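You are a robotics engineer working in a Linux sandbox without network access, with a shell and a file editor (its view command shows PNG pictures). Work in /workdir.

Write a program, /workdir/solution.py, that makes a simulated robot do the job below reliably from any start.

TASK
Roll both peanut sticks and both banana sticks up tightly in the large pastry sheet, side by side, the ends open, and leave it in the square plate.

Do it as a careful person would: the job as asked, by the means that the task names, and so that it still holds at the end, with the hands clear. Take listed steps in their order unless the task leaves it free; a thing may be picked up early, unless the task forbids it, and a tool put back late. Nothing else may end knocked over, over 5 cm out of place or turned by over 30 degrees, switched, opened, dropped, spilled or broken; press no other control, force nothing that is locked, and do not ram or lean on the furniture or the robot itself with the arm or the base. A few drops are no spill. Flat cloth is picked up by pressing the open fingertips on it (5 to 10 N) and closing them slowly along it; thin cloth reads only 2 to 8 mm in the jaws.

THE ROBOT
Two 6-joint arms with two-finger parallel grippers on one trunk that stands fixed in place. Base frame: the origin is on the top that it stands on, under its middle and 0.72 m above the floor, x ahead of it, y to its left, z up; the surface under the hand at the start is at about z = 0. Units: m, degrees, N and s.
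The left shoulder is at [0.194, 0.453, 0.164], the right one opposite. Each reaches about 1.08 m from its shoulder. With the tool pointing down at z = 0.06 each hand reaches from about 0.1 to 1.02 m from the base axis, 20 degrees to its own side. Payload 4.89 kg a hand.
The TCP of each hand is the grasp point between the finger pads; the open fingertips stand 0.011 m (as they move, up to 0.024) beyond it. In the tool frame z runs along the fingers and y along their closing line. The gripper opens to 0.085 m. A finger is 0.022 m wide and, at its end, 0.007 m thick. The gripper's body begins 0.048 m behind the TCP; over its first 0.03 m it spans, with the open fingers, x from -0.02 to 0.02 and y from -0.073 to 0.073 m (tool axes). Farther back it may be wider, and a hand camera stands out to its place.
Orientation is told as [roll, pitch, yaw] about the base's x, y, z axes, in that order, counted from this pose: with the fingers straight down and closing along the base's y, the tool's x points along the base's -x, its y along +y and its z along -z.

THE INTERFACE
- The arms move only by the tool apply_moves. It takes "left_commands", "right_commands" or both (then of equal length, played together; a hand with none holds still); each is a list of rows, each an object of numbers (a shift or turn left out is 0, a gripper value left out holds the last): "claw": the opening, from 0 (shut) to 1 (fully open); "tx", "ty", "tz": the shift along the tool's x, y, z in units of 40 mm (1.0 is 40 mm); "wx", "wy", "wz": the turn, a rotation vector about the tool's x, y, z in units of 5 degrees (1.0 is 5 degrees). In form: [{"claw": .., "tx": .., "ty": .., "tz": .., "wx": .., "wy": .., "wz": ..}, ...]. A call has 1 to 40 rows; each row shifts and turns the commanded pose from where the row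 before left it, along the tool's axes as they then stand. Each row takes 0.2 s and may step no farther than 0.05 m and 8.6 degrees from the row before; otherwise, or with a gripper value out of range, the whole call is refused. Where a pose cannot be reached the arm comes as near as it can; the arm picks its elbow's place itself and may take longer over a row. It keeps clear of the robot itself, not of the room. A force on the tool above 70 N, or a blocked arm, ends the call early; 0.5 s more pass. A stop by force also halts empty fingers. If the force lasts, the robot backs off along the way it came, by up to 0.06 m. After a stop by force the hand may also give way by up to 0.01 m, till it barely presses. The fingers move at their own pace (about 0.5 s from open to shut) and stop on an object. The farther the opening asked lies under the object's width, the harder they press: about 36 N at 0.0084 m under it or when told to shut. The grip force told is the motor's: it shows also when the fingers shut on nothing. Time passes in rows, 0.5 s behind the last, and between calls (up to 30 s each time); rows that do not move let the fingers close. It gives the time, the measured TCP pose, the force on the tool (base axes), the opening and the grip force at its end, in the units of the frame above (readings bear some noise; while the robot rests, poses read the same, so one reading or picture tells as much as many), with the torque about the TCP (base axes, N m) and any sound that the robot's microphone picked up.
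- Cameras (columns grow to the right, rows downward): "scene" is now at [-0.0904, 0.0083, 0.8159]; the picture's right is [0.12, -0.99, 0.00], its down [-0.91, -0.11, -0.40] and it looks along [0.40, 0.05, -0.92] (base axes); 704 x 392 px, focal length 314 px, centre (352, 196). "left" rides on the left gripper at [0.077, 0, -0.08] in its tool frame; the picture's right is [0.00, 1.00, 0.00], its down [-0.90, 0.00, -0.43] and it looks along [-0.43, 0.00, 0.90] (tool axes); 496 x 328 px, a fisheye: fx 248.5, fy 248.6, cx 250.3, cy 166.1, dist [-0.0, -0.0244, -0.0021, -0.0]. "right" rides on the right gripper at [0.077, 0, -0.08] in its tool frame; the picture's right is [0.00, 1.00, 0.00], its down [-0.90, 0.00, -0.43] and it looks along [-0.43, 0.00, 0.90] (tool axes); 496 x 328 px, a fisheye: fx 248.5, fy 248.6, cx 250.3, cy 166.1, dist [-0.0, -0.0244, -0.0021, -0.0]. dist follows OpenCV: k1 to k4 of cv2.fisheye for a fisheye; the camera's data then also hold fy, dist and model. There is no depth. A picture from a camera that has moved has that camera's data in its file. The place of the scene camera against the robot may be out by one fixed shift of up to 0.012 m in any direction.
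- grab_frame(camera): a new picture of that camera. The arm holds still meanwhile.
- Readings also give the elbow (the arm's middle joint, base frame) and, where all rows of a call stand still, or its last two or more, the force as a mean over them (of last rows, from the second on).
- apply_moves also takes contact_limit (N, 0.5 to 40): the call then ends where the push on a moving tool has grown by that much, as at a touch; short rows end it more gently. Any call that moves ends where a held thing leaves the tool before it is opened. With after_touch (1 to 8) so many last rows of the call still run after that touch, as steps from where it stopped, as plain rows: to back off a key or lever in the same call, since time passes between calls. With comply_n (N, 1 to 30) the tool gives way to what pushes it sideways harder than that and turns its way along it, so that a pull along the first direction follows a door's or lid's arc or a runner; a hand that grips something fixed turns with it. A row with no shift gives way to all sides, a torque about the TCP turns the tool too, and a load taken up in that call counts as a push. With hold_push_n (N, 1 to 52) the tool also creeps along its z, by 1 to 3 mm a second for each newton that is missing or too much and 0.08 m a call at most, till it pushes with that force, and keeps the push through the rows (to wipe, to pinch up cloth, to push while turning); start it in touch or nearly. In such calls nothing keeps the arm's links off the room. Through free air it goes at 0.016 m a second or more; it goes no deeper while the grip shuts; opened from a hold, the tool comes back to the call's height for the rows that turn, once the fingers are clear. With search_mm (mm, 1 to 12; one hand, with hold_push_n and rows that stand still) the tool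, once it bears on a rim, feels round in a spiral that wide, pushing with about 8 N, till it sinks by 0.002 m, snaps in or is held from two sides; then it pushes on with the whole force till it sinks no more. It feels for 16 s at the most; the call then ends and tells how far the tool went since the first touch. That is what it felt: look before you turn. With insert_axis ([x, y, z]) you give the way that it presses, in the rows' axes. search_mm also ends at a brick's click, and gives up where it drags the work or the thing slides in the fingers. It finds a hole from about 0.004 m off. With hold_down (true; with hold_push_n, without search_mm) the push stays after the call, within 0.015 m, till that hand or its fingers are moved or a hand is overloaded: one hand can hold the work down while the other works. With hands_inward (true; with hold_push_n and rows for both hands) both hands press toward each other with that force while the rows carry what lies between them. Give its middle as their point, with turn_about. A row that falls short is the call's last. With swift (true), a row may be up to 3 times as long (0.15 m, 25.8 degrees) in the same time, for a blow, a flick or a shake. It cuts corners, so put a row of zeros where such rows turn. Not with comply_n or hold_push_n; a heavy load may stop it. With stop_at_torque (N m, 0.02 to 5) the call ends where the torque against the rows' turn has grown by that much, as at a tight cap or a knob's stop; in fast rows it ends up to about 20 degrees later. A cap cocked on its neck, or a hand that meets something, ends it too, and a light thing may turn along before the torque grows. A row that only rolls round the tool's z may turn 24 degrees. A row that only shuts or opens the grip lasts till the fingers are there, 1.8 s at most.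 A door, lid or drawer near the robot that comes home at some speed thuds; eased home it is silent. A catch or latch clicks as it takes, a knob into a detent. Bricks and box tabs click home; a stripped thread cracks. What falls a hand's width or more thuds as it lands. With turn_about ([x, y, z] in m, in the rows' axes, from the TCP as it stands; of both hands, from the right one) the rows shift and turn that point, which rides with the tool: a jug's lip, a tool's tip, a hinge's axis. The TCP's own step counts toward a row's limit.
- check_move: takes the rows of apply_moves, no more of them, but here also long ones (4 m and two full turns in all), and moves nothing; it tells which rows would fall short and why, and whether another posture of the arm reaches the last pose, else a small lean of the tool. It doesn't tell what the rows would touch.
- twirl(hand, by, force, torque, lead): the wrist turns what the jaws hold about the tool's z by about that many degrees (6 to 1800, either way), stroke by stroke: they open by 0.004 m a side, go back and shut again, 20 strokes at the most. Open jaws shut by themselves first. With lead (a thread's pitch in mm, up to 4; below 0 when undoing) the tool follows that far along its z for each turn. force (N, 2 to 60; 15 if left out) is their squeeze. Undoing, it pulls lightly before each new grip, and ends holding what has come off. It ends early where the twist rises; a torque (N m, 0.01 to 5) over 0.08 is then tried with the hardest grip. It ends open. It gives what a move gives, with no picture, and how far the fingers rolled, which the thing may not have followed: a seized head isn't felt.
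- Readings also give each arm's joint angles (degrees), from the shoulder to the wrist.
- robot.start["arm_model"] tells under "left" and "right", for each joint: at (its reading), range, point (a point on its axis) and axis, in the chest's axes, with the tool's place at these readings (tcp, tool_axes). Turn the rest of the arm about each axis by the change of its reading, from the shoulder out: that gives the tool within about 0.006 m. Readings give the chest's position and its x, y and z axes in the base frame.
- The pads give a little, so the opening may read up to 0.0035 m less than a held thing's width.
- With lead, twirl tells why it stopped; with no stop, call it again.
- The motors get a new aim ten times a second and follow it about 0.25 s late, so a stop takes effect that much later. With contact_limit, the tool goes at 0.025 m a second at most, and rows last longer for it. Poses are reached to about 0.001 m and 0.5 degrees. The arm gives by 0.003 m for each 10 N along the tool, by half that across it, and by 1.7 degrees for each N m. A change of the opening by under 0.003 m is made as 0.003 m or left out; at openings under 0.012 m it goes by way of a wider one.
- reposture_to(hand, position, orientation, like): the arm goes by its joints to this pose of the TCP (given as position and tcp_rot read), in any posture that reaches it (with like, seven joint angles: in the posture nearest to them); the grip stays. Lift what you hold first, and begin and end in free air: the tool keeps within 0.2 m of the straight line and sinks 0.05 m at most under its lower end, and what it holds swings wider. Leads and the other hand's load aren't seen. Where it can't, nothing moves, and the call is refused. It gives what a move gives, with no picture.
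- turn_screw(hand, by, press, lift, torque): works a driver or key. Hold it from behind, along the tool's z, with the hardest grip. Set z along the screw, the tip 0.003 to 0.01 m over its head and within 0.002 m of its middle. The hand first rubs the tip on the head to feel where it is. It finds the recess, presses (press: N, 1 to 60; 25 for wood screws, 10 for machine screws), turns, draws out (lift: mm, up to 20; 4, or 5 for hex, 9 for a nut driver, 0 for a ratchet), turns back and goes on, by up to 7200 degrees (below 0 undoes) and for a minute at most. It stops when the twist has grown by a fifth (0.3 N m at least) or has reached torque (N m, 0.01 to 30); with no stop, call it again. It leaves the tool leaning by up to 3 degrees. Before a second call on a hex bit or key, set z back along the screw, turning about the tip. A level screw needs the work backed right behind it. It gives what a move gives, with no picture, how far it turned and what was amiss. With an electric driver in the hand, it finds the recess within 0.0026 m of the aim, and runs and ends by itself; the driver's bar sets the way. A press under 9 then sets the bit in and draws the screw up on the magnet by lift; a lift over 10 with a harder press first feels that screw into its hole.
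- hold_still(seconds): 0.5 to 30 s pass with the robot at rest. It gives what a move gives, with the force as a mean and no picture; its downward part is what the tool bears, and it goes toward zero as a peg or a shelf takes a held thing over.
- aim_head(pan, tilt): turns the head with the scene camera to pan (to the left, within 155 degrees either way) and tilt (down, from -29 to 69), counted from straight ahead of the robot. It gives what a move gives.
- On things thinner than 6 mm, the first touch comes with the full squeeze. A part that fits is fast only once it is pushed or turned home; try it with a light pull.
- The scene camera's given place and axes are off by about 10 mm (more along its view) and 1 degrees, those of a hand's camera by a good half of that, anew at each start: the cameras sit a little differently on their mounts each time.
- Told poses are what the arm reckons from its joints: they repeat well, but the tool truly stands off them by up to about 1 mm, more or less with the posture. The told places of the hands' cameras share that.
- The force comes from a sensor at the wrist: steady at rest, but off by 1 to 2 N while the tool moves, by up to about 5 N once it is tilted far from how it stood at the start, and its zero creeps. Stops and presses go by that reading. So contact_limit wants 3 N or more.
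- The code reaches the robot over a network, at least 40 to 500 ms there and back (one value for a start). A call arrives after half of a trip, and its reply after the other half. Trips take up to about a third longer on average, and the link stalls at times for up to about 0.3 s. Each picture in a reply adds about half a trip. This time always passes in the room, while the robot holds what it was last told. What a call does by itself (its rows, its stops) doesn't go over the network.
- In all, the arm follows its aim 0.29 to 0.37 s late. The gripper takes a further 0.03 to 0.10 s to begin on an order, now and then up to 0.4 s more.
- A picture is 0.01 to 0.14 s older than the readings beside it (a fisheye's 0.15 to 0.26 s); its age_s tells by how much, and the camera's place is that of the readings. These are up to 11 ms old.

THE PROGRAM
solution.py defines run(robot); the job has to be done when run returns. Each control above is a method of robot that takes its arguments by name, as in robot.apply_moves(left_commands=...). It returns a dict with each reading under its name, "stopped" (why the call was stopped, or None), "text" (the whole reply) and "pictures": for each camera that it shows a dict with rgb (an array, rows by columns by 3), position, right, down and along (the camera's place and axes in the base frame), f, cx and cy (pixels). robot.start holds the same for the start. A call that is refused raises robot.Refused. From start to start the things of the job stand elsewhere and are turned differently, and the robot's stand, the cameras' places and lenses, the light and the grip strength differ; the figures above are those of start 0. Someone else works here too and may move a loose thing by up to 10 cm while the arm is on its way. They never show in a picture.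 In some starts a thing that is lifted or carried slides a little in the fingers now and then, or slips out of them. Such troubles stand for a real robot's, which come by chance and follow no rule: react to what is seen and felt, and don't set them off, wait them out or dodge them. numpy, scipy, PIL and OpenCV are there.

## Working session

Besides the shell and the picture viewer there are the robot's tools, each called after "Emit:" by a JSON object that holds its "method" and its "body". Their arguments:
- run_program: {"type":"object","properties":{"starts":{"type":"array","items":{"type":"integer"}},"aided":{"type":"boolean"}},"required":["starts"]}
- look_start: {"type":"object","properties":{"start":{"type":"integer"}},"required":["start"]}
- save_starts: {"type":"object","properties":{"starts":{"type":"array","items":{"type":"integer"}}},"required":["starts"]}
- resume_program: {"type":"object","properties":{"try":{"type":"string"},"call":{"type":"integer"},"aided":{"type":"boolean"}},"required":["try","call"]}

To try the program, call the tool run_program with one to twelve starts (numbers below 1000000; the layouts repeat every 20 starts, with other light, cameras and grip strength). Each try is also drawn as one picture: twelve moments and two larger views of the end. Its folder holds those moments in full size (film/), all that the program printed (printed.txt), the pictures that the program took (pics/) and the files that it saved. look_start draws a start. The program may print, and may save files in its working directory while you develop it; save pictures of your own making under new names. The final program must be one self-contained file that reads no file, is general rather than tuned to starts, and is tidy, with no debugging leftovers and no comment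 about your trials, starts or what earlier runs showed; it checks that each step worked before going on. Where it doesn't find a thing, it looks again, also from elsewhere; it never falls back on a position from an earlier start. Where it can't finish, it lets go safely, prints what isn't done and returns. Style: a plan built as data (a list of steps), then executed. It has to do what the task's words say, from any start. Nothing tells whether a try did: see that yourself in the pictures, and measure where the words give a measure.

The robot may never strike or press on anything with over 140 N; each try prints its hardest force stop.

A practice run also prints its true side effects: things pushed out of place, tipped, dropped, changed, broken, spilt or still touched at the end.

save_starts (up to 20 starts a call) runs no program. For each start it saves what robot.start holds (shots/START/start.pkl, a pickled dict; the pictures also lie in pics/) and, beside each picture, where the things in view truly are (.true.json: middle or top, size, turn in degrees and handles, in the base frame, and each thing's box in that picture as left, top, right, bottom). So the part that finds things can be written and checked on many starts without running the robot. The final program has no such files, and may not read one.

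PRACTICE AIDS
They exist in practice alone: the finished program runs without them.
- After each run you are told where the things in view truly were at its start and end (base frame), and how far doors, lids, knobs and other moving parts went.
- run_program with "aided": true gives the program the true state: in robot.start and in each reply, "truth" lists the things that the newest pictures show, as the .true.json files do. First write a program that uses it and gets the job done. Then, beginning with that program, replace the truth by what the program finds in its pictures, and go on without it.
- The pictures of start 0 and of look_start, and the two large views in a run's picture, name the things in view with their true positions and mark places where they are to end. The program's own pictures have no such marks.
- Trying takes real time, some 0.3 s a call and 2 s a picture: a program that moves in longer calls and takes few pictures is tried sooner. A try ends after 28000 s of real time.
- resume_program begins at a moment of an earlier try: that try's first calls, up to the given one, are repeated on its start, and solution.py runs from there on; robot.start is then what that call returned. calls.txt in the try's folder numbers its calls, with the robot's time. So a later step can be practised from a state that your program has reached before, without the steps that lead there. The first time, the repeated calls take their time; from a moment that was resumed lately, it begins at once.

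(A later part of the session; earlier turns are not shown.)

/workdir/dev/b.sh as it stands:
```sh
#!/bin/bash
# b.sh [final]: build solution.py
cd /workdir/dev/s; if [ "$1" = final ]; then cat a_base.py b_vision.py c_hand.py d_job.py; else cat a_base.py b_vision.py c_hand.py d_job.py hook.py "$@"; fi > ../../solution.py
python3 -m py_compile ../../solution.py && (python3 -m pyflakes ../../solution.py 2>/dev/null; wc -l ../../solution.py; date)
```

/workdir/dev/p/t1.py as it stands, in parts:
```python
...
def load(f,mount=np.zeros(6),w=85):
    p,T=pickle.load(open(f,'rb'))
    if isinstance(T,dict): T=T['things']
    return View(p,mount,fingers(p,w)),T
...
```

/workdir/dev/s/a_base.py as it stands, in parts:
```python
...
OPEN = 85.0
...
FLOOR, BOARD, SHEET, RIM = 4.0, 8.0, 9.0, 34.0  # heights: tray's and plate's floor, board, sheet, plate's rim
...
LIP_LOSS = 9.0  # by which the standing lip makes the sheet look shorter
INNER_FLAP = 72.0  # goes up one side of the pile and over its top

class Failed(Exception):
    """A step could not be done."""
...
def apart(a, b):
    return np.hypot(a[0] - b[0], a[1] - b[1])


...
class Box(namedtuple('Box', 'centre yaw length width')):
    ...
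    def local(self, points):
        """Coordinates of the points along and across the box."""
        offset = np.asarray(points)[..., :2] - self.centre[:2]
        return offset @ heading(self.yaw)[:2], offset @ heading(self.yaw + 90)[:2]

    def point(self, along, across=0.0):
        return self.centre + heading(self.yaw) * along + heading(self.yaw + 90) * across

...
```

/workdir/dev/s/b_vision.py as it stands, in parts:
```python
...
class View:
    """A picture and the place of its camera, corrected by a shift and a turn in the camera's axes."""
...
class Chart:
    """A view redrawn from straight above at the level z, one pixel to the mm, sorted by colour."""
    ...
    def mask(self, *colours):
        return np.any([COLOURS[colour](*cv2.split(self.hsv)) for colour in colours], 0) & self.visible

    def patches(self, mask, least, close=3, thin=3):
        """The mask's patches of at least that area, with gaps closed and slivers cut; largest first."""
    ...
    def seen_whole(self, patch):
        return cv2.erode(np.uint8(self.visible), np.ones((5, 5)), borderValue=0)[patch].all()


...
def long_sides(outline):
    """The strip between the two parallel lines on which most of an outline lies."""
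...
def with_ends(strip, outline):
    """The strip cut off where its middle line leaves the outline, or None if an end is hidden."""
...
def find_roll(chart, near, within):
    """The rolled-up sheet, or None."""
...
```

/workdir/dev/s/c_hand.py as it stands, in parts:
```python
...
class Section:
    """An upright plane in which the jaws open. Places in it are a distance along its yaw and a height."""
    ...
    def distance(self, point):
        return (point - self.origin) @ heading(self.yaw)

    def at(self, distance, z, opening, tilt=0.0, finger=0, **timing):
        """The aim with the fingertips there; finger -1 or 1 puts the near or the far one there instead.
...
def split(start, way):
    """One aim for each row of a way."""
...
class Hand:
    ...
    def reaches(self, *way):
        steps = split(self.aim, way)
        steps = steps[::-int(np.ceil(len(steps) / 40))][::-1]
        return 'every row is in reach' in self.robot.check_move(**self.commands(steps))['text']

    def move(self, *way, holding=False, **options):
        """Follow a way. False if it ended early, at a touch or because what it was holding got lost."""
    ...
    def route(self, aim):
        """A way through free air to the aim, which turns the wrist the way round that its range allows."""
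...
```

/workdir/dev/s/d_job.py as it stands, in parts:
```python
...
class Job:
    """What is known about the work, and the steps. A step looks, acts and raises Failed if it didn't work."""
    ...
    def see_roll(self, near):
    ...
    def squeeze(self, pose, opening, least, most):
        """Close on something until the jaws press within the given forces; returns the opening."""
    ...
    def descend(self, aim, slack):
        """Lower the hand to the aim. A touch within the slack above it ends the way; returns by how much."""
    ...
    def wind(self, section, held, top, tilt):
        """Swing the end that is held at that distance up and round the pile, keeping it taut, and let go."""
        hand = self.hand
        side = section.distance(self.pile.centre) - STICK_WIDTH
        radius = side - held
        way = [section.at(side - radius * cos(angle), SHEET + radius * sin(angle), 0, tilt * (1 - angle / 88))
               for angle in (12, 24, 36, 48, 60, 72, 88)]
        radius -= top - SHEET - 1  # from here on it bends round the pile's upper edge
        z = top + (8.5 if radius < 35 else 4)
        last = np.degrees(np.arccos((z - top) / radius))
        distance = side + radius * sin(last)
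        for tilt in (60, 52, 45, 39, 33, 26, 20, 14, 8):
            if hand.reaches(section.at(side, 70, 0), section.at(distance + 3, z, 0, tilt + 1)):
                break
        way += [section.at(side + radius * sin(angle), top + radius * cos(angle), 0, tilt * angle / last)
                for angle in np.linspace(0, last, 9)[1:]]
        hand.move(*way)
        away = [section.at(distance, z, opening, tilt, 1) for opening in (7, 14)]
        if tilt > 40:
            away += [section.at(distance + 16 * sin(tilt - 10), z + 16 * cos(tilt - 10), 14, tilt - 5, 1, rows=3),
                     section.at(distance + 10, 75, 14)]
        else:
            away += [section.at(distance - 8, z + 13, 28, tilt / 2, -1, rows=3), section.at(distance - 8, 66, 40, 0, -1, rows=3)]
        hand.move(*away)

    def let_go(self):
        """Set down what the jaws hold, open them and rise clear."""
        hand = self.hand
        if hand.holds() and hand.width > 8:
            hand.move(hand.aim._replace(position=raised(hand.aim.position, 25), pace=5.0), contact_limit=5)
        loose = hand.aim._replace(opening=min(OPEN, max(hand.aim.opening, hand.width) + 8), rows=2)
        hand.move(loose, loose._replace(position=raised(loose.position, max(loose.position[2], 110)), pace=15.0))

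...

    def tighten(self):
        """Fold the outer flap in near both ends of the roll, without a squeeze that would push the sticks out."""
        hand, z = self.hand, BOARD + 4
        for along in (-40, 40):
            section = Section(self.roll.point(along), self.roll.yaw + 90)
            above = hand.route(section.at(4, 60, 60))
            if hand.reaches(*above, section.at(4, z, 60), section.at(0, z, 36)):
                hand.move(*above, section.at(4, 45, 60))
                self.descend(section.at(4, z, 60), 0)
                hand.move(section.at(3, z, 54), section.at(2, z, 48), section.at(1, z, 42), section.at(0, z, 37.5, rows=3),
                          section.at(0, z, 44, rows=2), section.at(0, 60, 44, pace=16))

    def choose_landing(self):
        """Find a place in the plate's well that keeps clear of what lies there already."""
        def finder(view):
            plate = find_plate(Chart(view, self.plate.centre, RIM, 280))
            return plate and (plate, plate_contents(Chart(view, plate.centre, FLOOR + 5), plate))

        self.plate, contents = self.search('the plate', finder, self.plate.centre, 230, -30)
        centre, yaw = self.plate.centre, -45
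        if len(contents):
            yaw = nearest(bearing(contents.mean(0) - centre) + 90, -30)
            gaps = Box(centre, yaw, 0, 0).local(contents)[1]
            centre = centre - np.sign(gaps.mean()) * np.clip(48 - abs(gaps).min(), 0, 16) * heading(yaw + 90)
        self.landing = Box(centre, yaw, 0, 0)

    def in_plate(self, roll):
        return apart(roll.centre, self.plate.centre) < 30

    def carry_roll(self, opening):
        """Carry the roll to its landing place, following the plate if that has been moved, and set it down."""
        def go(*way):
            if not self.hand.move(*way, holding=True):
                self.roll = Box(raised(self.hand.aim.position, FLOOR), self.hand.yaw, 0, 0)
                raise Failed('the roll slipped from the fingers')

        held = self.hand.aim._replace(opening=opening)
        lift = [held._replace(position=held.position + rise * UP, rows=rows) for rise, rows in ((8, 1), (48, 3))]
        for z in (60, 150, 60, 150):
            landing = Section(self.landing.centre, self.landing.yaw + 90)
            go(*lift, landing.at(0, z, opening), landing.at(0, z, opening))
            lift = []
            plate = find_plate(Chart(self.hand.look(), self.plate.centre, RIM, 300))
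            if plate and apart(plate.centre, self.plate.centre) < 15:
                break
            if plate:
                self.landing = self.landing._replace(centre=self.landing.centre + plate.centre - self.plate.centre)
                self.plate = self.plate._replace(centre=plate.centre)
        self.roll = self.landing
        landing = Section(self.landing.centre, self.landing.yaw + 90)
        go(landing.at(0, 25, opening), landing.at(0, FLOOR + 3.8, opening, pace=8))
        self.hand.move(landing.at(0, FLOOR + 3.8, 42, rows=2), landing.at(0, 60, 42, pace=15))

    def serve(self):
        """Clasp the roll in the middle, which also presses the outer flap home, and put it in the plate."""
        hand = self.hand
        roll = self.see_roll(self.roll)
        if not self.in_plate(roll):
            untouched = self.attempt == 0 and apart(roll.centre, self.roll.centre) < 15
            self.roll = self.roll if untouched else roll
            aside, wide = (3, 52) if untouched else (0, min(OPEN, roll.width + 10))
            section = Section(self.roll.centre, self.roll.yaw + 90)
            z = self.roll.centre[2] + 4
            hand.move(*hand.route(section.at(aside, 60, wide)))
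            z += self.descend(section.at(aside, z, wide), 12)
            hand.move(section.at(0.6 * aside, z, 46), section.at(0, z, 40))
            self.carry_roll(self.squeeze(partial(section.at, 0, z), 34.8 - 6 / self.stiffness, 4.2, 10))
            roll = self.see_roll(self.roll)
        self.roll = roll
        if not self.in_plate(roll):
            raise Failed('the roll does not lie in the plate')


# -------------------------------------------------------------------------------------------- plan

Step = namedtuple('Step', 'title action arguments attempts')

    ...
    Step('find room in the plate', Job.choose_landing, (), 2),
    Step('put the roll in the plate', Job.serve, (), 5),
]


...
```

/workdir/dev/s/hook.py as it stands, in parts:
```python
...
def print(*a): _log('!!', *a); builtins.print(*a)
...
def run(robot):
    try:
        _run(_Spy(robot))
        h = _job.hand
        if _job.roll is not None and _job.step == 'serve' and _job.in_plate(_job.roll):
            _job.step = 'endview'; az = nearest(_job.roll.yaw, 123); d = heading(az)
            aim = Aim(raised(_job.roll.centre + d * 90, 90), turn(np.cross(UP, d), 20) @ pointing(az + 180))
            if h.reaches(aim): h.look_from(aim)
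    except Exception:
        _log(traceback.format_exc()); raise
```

```bash
cd /workdir; cat dev/s/b_vision.py
```

```text
# ------------------------------------------------------------------------------------------ vision

def is_green(hue, saturation, value):
    return saturation * (1 - abs(hue - 120) / 60) > np.where(value > 0.97, 0.045, 0.09)


# Tests on hue (degrees), saturation and value (0 to 1). Glare washes colours out, hence the second bounds.
COLOURS = {
    'board': lambda h, s, v: is_green(h, s, v) & (v > 0.15),
    'plate': lambda h, s, v: (abs(h - 197) < 19) & (s > 0.35) & (v > 0.2),
    'tray': lambda h, s, v: (abs(h - 255) < 32) & (s > 0.1) & (s < 0.62) & (v > 0.15),
    'peanut': lambda h, s, v: (abs(h - 23) < 11) & (s > 0.38) & (v > 0.2),
    'banana': lambda h, s, v: (abs(h - 50) < 14) & (s > np.where(v > 0.97, 0.24, 0.33)) & (v > 0.25),
    'sheet': lambda h, s, v: (s < np.where(abs(h - 45) < 30, 0.33, 0.16)) & ~is_green(h, s, v) & (v > 0.33),
}


class View:
    """A picture and the place of its camera, corrected by a shift and a turn in the camera's axes."""

    def __init__(self, picture, mount=np.zeros(6), hidden=()):
        self.picture, self.hidden = picture, hidden
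        told = np.array([picture['right'], picture['down'], picture['along']], float).T
        self.origin = np.array(picture['position']) * 1000 + told @ mount[:3]
        self.axes = told @ Rotation.from_rotvec(np.radians(mount[3:])).as_matrix()
        self.focal = np.array([picture['f'], picture.get('fy', picture['f'])])
        self.middle = np.array([picture['cx'], picture['cy']])
        self.angles = np.linspace(0, 1.45, 600)
        if picture.get('model') == 'fisheye':
            self.radii = self.angles * np.polyval([*picture['dist'][::-1], 1], self.angles ** 2)
        else:
            self.radii = np.tan(self.angles)

    def pixels(self, points):
        seen = (points - self.origin) @ self.axes
        aside = np.hypot(seen[..., 0], seen[..., 1]) + 1e-9
        radius = np.interp(np.arctan2(aside, seen[..., 2]), self.angles, self.radii)
        return self.middle + self.focal * seen[..., :2] * (radius / aside)[..., None]

    def points(self, pixels, z):
        """Where the rays through the pixels meet the level z."""
        flat = (pixels - self.middle) / self.focal
        radius = np.hypot(flat[..., 0], flat[..., 1]) + 1e-9
        angle = np.interp(radius, self.radii, self.angles)
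        rays = np.concatenate([flat * (np.sin(angle) / radius)[..., None], np.cos(angle)[..., None]], -1)
        rays = rays @ self.axes.T
        return self.origin + rays * ((z - self.origin[2]) / rays[..., 2])[..., None]

    def visible(self):
        """The pixels that show the room: inside the lens's circle and not behind a finger."""
        rows, columns = self.picture['rgb'].shape[:2]
        mask = np.zeros((rows, columns), np.uint8)
        mask[1:-1, 1:-1] = 1
        if self.picture.get('model') == 'fisheye':
            y, x = np.mgrid[:rows, :columns]
            mask[np.hypot(x - self.middle[0], y - self.middle[1]) > 0.98 * columns / 2] = 0
        for corners in self.hidden:
            cv2.fillConvexPoly(mask, cv2.convexHull(np.int32(self.pixels(corners))), 0)
        return mask


class Chart:
    """A view redrawn from straight above at the level z, one pixel to the mm, sorted by colour."""

    def __init__(self, view, centre, z, reach=200):
        self.view, self.z = view, z
        self.corner = np.asarray(centre[:2], float) - reach
        x, y = np.mgrid[:2 * reach, :2 * reach]
        self.places = np.dstack([x + self.corner[0], y + self.corner[1], np.full(x.shape, z)])
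        source = np.float32(view.pixels(self.places))
        smooth = cv2.GaussianBlur(np.float32(view.picture['rgb']) / 255, (0, 0), 0.7)
        self.hsv = cv2.cvtColor(cv2.remap(smooth, source, None, cv2.INTER_LINEAR), cv2.COLOR_RGB2HSV)
        self.visible = cv2.remap(view.visible(), source, None, cv2.INTER_NEAREST) > 0

    def mask(self, *colours):
        return np.any([COLOURS[colour](*cv2.split(self.hsv)) for colour in colours], 0) & self.visible

    def patches(self, mask, least, close=3, thin=3):
        """The mask's patches of at least that area, with gaps closed and slivers cut; largest first."""
        mask = np.uint8(mask)
        for operation, size in ((cv2.MORPH_CLOSE, close), (cv2.MORPH_OPEN, thin)):
            mask = cv2.morphologyEx(mask, operation, cv2.getStructuringElement(cv2.MORPH_ELLIPSE, (size, size)))
        _, labels, stats, _ = cv2.connectedComponentsWithStats(mask)
        areas = stats[:, cv2.CC_STAT_AREA]
        return [labels == i for i in np.argsort(-areas) if i and areas[i] >= least]

    def outline(self, patch):
        """The points of the patch's outer edge, where that is really seen."""
        contours, _ = cv2.findContours(np.uint8(patch), cv2.RETR_EXTERNAL, cv2.CHAIN_APPROX_NONE)
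        y, x = max(contours, key=len)[:, 0].T
        clear = cv2.erode(np.uint8(self.visible), np.ones((7, 7)), borderValue=0)[x, y] > 0
        return self.places[x[clear], y[clear]]

    def seen_whole(self, patch):
        return cv2.erode(np.uint8(self.visible), np.ones((5, 5)), borderValue=0)[patch].all()


def spot_board(chart):
    """The board roughly, from the green that shows on both sides of the sheet, or None."""
    greens = [chart.places[patch] for patch in chart.patches(chart.mask('board'), 1500, thin=9)]
    for first, second in combinations_with_replacement(greens, 2):
        box = box_around(np.vstack([first, second]), BOARD)
        if 170 < box.width and box.length < 250:
            return box.facing(0)
    return None


def board_outline(chart):
    """The outline of the board together with the sheet on it, or None."""
    green = chart.mask('board')
    for patch in chart.patches(chart.mask('board', 'sheet'), 15000, close=5, thin=15):
        box = box_around(chart.places[patch], chart.z)
        if 0.1 < green[patch].mean() < 0.8 and 150 < box.width and box.length < 300:
            return chart.outline(patch)
    return None


def find_board(chart, board):
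    """Where a board of known size now lies, or None."""
    outline = board_outline(chart)
    if outline is None:
        return None
    rough = box_around(outline, BOARD)

    def made(x):
        return board._replace(centre=raised(x, BOARD), yaw=x[2])

    fit = min((least_squares(lambda x: made(x).outside(outline), [*box.centre[:2], nearest(box.yaw, 0, 90)],
                             loss='cauchy') for box in (board, rough)), key=lambda fit: fit.cost)
    return made(fit.x) if np.mean(abs(fit.fun) < 4) > 0.5 else None


def calibrate(views, near):
    """How the camera truly sits on the hand, and the board: what makes all views agree. Else None."""
    sights = []
    for view in views:
        outline = board_outline(Chart(view, near, BOARD))
        if outline is not None:
            rough = box_around(outline, BOARD).facing(0)
            along, across = rough.local(outline)
            straight = (abs(along) < rough.length / 2 - 10) | (abs(across) < rough.width / 2 - 10)
            sights.append((view.picture, view.pixels(outline[straight][::3])))
    if len(sights) < 3:
        return None

    def board(x):
        return Box(raised(x[6:], BOARD), *x[8:])

    def misses(x):
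        outlines = [View(picture, x[:6]).points(pixels, BOARD) for picture, pixels in sights]
        return np.concatenate([board(x).outside(np.vstack(outlines)), x[:3] / 4, x[3:6] / 0.4])

    fit = least_squares(misses, [0] * 6 + [*rough.centre[:2], *rough[1:]], loss='soft_l1')
    return (fit.x[:6], board(fit.x)) if np.median(abs(fit.fun)) < 1 else None


def pastry_outline(chart, near, within=70):
    """The outline of the largest piece of pastry near a point, with whatever lies on it, or None."""
    for patch in chart.patches(chart.mask('sheet', 'peanut', 'banana'), 3500, close=9, thin=13):
        points = chart.places[patch]
        if np.hypot(*(points - near)[:, :2].T).min() < within and chart.mask('sheet')[patch].mean() > 0.5:
            outline = chart.outline(patch)
            if len(outline) > 200:
                return outline
    return None


def long_sides(outline):
    """The strip between the two parallel lines on which most of an outline lies."""
    middle = outline.mean(0)
    best = (0, None)
    for yaw in np.arange(0, 180, 1.0):
        votes, edges = np.histogram((outline - middle) @ heading(yaw + 90), np.arange(-150, 151))
        votes = np.convolve(votes, [1, 2, 2, 1], 'same')
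        low, high = np.argmax(votes[:140]), 160 + np.argmax(votes[160:])
        if votes[low] * votes[high] > best[0]:
            centre = middle + heading(yaw + 90) * (edges[low] + edges[high]) / 2
            best = (votes[low] * votes[high], Box(centre, yaw, 0, high - low))
    rough = best[1]
    sides = outline[abs(abs(rough.local(outline)[1]) - rough.width / 2) < 4]

    def made(x):
        return Box(rough.point(0, x[0]), x[1], 0, x[2])

    return made(least_squares(lambda x: abs(made(x).local(sides)[1]) - x[2] / 2, [0, rough.yaw, rough.width],
                              loss='cauchy', f_scale=0.7).x)


def with_ends(strip, outline):
    """The strip cut off where its middle line leaves the outline, or None if an end is hidden."""
    along, across = strip.local(outline)
    ends = [along[(abs(across) < 14) & (along * side > 0)] for side in (-1, 1)]
    if min(map(len, ends)) < 10:
        return None
    low, high = map(np.median, ends)
    return strip._replace(centre=strip.point((low + high) / 2), length=high - low)


def find_sheet(chart, near):
    """The spread sheet and whether it has a lip, to which its yaw then points; or None."""
    outline = pastry_outline(chart, near)
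    sheet = None if outline is None else with_ends(long_sides(outline), outline)
    if sheet is None or not (105 < sheet.width < 145 and 160 < sheet.length < 225):
        return None
    along, across = sheet.local(outline)
    dents = []  # a lip stands farther in at its middle than near its corners
    for side in (-1, 1):
        corners = side * along[(side * along > 60) & (abs(abs(across) - 0.38 * sheet.width) < 8)]
        dents.append(np.median(corners) - sheet.length / 2 if len(corners) else 0)
    return sheet._replace(yaw=sheet.yaw + 180 * (dents[0] > dents[1])), max(dents) > 3.5


def find_roll(chart, near, within):
    """The rolled-up sheet, or None."""
    for patch in chart.patches(chart.mask('sheet'), 3500, close=5, thin=25):
        outline = chart.outline(patch)
        if chart.seen_whole(patch) and apart(outline.mean(0), near) < within:
            roll = with_ends(long_sides(outline), outline)
            if roll and 30 < roll.width < 72 and 105 < roll.length < 155:
                return roll
    return None


def find_plate(chart):
    """The plate's rim, fitted as a square with rounded corners, or None."""
    for patch in chart.patches(chart.mask('plate'), 15000, close=5, thin=9):
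        outline = chart.outline(patch)
        hull = cv2.convexHull(np.float32(outline[:, :2]))
        outline = outline[[cv2.pointPolygonTest(hull, tuple(point), True) < 3 for point in outline[:, :2]]]

        def misses(x):
            along, across = Box(raised(x, 0), x[2], 0, 0).local(outline)
            return (abs(along) ** x[4] + abs(across) ** x[4]) ** (1 / x[4]) - x[3] / 2

        rough = box_around(outline, chart.z)
        fit = min((least_squares(misses, [*rough.centre[:2], yaw, rough.length, 3], loss='cauchy', f_scale=2,
                                 bounds=([-np.inf] * 4 + [2.3], [np.inf] * 4 + [8])) for yaw in (0, 30, 60)),
                  key=lambda fit: fit.cost)
        if 200 < fit.x[3] < 340 and np.mean(abs(fit.fun) < 4) > 0.7:
            return Box(raised(fit.x, FLOOR), nearest(fit.x[2], 0, 90), fit.x[3], fit.x[3])
    return None


def plate_contents(chart, plate):
    """The points of the plate's well on which something lies."""
    well = np.hypot(*plate.local(chart.places)) < 0.36 * plate.length
    patches = chart.patches(well & chart.visible & ~chart.mask('plate'), 150, thin=5)
    return chart.places[np.any(patches, 0)] if patches else np.zeros((0, 3))


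def stick_from(points):
    """The straight bar that a cloud of points makes."""
    middle = points.mean(0)
    direction = np.linalg.eigh(np.cov(points[:, :2].T))[1][:, 1]
    bar = Box(middle, nearest(bearing(direction), 0), 0, 0)
    along, across = bar.local(points)
    low, high = np.percentile(along, [1, 99])
    return Box(bar.point((low + high) / 2), bar.yaw, (high - low) / 0.98, across.std() * 12 ** 0.5)


def two_sticks_from(points):
    """The two bars that best make up a cloud of points."""
    along, across = stick_from(points).local(points)
    choices = []
    for first in (across > 0, along > 0, along * across > 0):
        for _ in range(5):
            if not 0.2 < first.mean() < 0.8:
                break
            bars = [stick_from(points[first]), stick_from(points[~first])]
            out = [bar._replace(length=STICK_LENGTH - STICK_WIDTH, width=0).outside(points) for bar in bars]
            first = out[0] < out[1]
        else:
            choices.append((np.mean(np.minimum(*out) ** 2), bars))
    return min(choices, key=lambda choice: choice[0])[1] if choices else []


def ground_under(chart, stick):
    """The height of what a stick lies on, told from the colour around it."""
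    ring = (abs(stick.outside(chart.places) - 6) < 3) & chart.visible
    shares = {FLOOR: chart.mask('tray')[ring].mean(), SHEET: chart.mask('board', 'sheet')[ring].mean(), 0.0: 0.2}
    return max(shares, key=shares.get)


def find_sticks(chart, kind, ground_at):
    """All sticks of a kind that lie wholly in view; their centres are given on the ground under them."""
    bars = []
    for patch in chart.patches(chart.mask(kind), 600, close=7, thin=7):
        if chart.seen_whole(patch):
            points = chart.places[patch]
            whole = stick_from(points)
            single = whole.width < 1.5 * STICK_WIDTH and whole.length < 1.25 * STICK_LENGTH
            bars += [whole] if single else two_sticks_from(points)
    # A part of something longer in the same colours, such as a wooden handle, is no stick.
    longer = [patch for patch in chart.patches(chart.mask('peanut', 'banana'), 600, close=9, thin=5)
              if not chart.seen_whole(patch) or box_around(chart.places[patch], 0).length > 1.3 * STICK_LENGTH]
    sticks = []
    for bar in bars:
        if 0.82 < bar.length / STICK_LENGTH < 1.25 and 0.55 < bar.width / STICK_WIDTH < 1.5:
            ground = ground_at(bar) or ground_under(chart, bar)
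            if ground or not any((bar.outside(chart.places[patch]) < 0).any() for patch in longer):
                centre = chart.view.points(chart.view.pixels(bar.centre), ground + STICK_SIGHT)
                sticks.append(bar._replace(centre=raised(centre, ground)))
    return sticks
```

```bash
cd /workdir; cp -r dev/s dev/s_046; python3 - <<'E'
import re
p='dev/s/a_base.py'; s=open(p).read()
s=s.replace("INNER_FLAP = 72.0  # goes up one side of the pile and over its top","INNER_FLAP = 67.0  # goes up one side of the pile and over its top\nWIDEST_ROLL = 56.0  # a wider one has come open")
open(p,'w').write(s)

p='dev/s/b_vision.py'; s=open(p).read()
a=s.index('def find_roll'); b=s.index('def find_plate')
s=s[:a]+'''def find_roll(chart, near, within):
    """The rolled-up sheet at its whole width, with any flap or stick that has come loose, or None."""
    for patch in chart.patches(chart.mask('sheet', 'peanut', 'banana'), 3500, close=7, thin=25):
        outline = chart.outline(patch)
        if chart.seen_whole(patch) and apart(outline.mean(0), near) < within:
            roll = with_ends(long_sides(outline), outline)
            if roll and roll.width > 30 and 100 < roll.length < 155:
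                low, high = np.percentile(roll.local(outline)[1], [4, 96])
                return roll._replace(centre=roll.point(0, (low + high) / 2), width=high - low)
    return None


'''+s[b:]
open(p,'w').write(s)

p='dev/s/d_job.py'; s=open(p).read()
s=s.replace('''        hand.move(*way)
        away =''','''        if not hand.move(*way, holding=True):
            raise Failed('the sheet slipped from the fingers')
        away =''')
s=s.replace('''    def let_go(self):''','''    def clasp_roll(self, section, z, near, far, slack=0.0):
        """Come down on both sides of the roll, at those distances, and close the jaws on it loosely."""
        middle, wide = (far - near) / 2, near + far
        self.hand.move(*self.hand.route(section.at(middle, 60, wide)), section.at(middle, 48, wide))
        z += self.descend(section.at(middle, z, wide), slack)
        parts = np.linspace(1, 0, int((wide - LOOSE) / 4) + 1)[1:]
        self.hand.move(*(section.at(middle * part, z, LOOSE + (wide - LOOSE) * part) for part in parts),
                       section.at(0, z, LOOSE))
        return z

    def release_roll(self, section, z):
        """Open so wide that no finger brushes the flap up, and rise."""
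        self.hand.move(section.at(0, z, 46), section.at(2, z, 60, rows=2), section.at(2, 60, 60, pace=16))

    def let_go(self):''')
a=s.index('    def tighten'); b=s.index('    def choose_landing')
s=s[:a]+'''    def tighten(self):
        """Wipe the outer flap down near both ends of the roll, without a squeeze that would push the sticks out."""
        for along in (-40, 40):
            section = Section(self.roll.point(along), self.roll.yaw + 90)
            if self.hand.reaches(*self.hand.route(section.at(-3, 60, 56)), section.at(0, BOARD + 4, 36)):
                self.release_roll(section, self.clasp_roll(section, BOARD + 4, 31, WIPE))

'''+s[b:]
s=s.replace('''        self.hand.move(landing.at(0, FLOOR + 3.8, 42, rows=2), landing.at(0, 60, 42, pace=15))
''','''        self.release_roll(landing, FLOOR + 3.8)
''')
a=s.index('    def serve'); b=s.index('# -------------------------------------------------------------------------------------------- plan')
s=s[:a]+'''    def serve(self):
        """Clasp the roll in the middle, which also presses the outer flap home, and put it in the plate."""
        roll = self.see_roll(self.roll)
        if not self.in_plate(roll):
            untouched = self.attempt == 0 and apart(roll.centre, self.roll.centre) < 15
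            self.roll = self.roll if untouched else roll
            section = Section(self.roll.centre, self.roll.yaw + 90)
            near = min(roll.width / 2 - section.distance(roll.centre) + 6, OPEN / 2)
            z = self.clasp_roll(section, self.roll.centre[2] + 4, max(near, 28), WIPE if untouched else near, 12)
            self.carry_roll(self.squeeze(partial(section.at, 0, z), 34.8 - 5 / self.stiffness, 3.2, 11))
            roll = self.see_roll(self.roll)
        self.roll = roll
        if not self.in_plate(roll):
            raise Failed('the roll does not lie in the plate')

    def inspect(self):
        """Make sure that the roll has stayed closed."""
        self.roll = self.see_roll(self.roll) if self.attempt else self.roll
        if self.roll.width > WIDEST_ROLL:
            raise Failed('the roll has come open')


'''+s[b:]
s=s.replace("""    Step('put the roll in the plate', Job.serve, (), 5),
""","""    Step('put the roll in the plate', Job.serve, (), 5),
    Step('leave the roll tightly closed', Job.inspect, (), 2),
""")
open(p,'w').write(s)
p='dev/s/a_base.py'; s=open(p).read()
s=s.replace("WIDEST_ROLL =","WIPE = 25.0  # distance from the roll's middle at which a finger wipes the outer flap down\nLOOSE = 38.0  # opening that folds the pastry to the sticks but does not press them\nWIDEST_ROLL =")
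open(p,'w').write(s)
p='dev/s/hook.py'; s=open(p).read()
s=s.replace("_job.step == 'serve'","_job.step == 'inspect'")
open(p,'w').write(s)
E
dev/b.sh; cat > /tmp/fr.py <<'E'
import glob,pickle,sys,numpy as np
src=''.join(open('/workdir/dev/s/'+f).read() for f in ('a_base.py','b_vision.py'))
exec(src)
for d in sorted(glob.glob('/workdir/runs/04[246]_*')):
    o=[]
    for f in sorted(glob.glob(d+'/v*serve.pkl'))[:4]:
        pic,m,h,T=pickle.load(open(f,'rb')); T=T.get('things') if isinstance(T,dict) else T
        sh=[t for t in T if t['name'].endswith('large pastry sheet')]
        if not sh: continue
        c=np.array(sh[0]['centre'])*1000
        if c[2]>55: continue
        r=find_roll(Chart(View(pic,m,h),c,36,330),c,260)
        o.append(f.split('/')[-1][:4]+(' None' if r is None else f' {r.length:.0f}x{r.width:.0f} d{apart(r.centre,c):.0f}'))
    print(d[14:],' | '.join(o))
E
python3 /tmp/fr.py
```

```text
1199 ../../solution.py
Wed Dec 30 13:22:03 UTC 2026
042_start2 
042_start3 v115 132x55 d4 | v126 128x53 d3
044_start111 v134 130x45 d4 | v145 128x41 d3
044_start128 v128 131x49 d4 | v139 130x45 d2
044_start200 v127 131x48 d4 | v140 129x43 d3
044_start204 v140 129x47 d2 | v153 128x44 d3
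044_start207 v138 131x47 d5 | v151 130x46 d4
044_start213 v125 132x46 d2 | v138 128x43 d3
044_start214 v133 131x44 d5 | v144 130x41 d3
044_start215 v118 129x43 d3 | v139 127x41 d3
046_start15 v118 132x46 d4 | v131 125x53 d2
046_start301 v133 133x49 d5 | v144 128x45 d3
046_start305 v115 130x52 d4 | v126 127x42 d2
046_start306 v114 130x46 d3 | v125 110x76 d6 | v128 114x77 d6
046_start309 v121 127x48 d3 | v132 127x45 d1
046_start310 v112 131x46 d5 | v123 128x47 d3
046_start312 v128 127x53 d3 | v139 109x88 d6 | v142 117x82 d4
046_start4 v126 129x46 d4 | v137 129x44 d2
```

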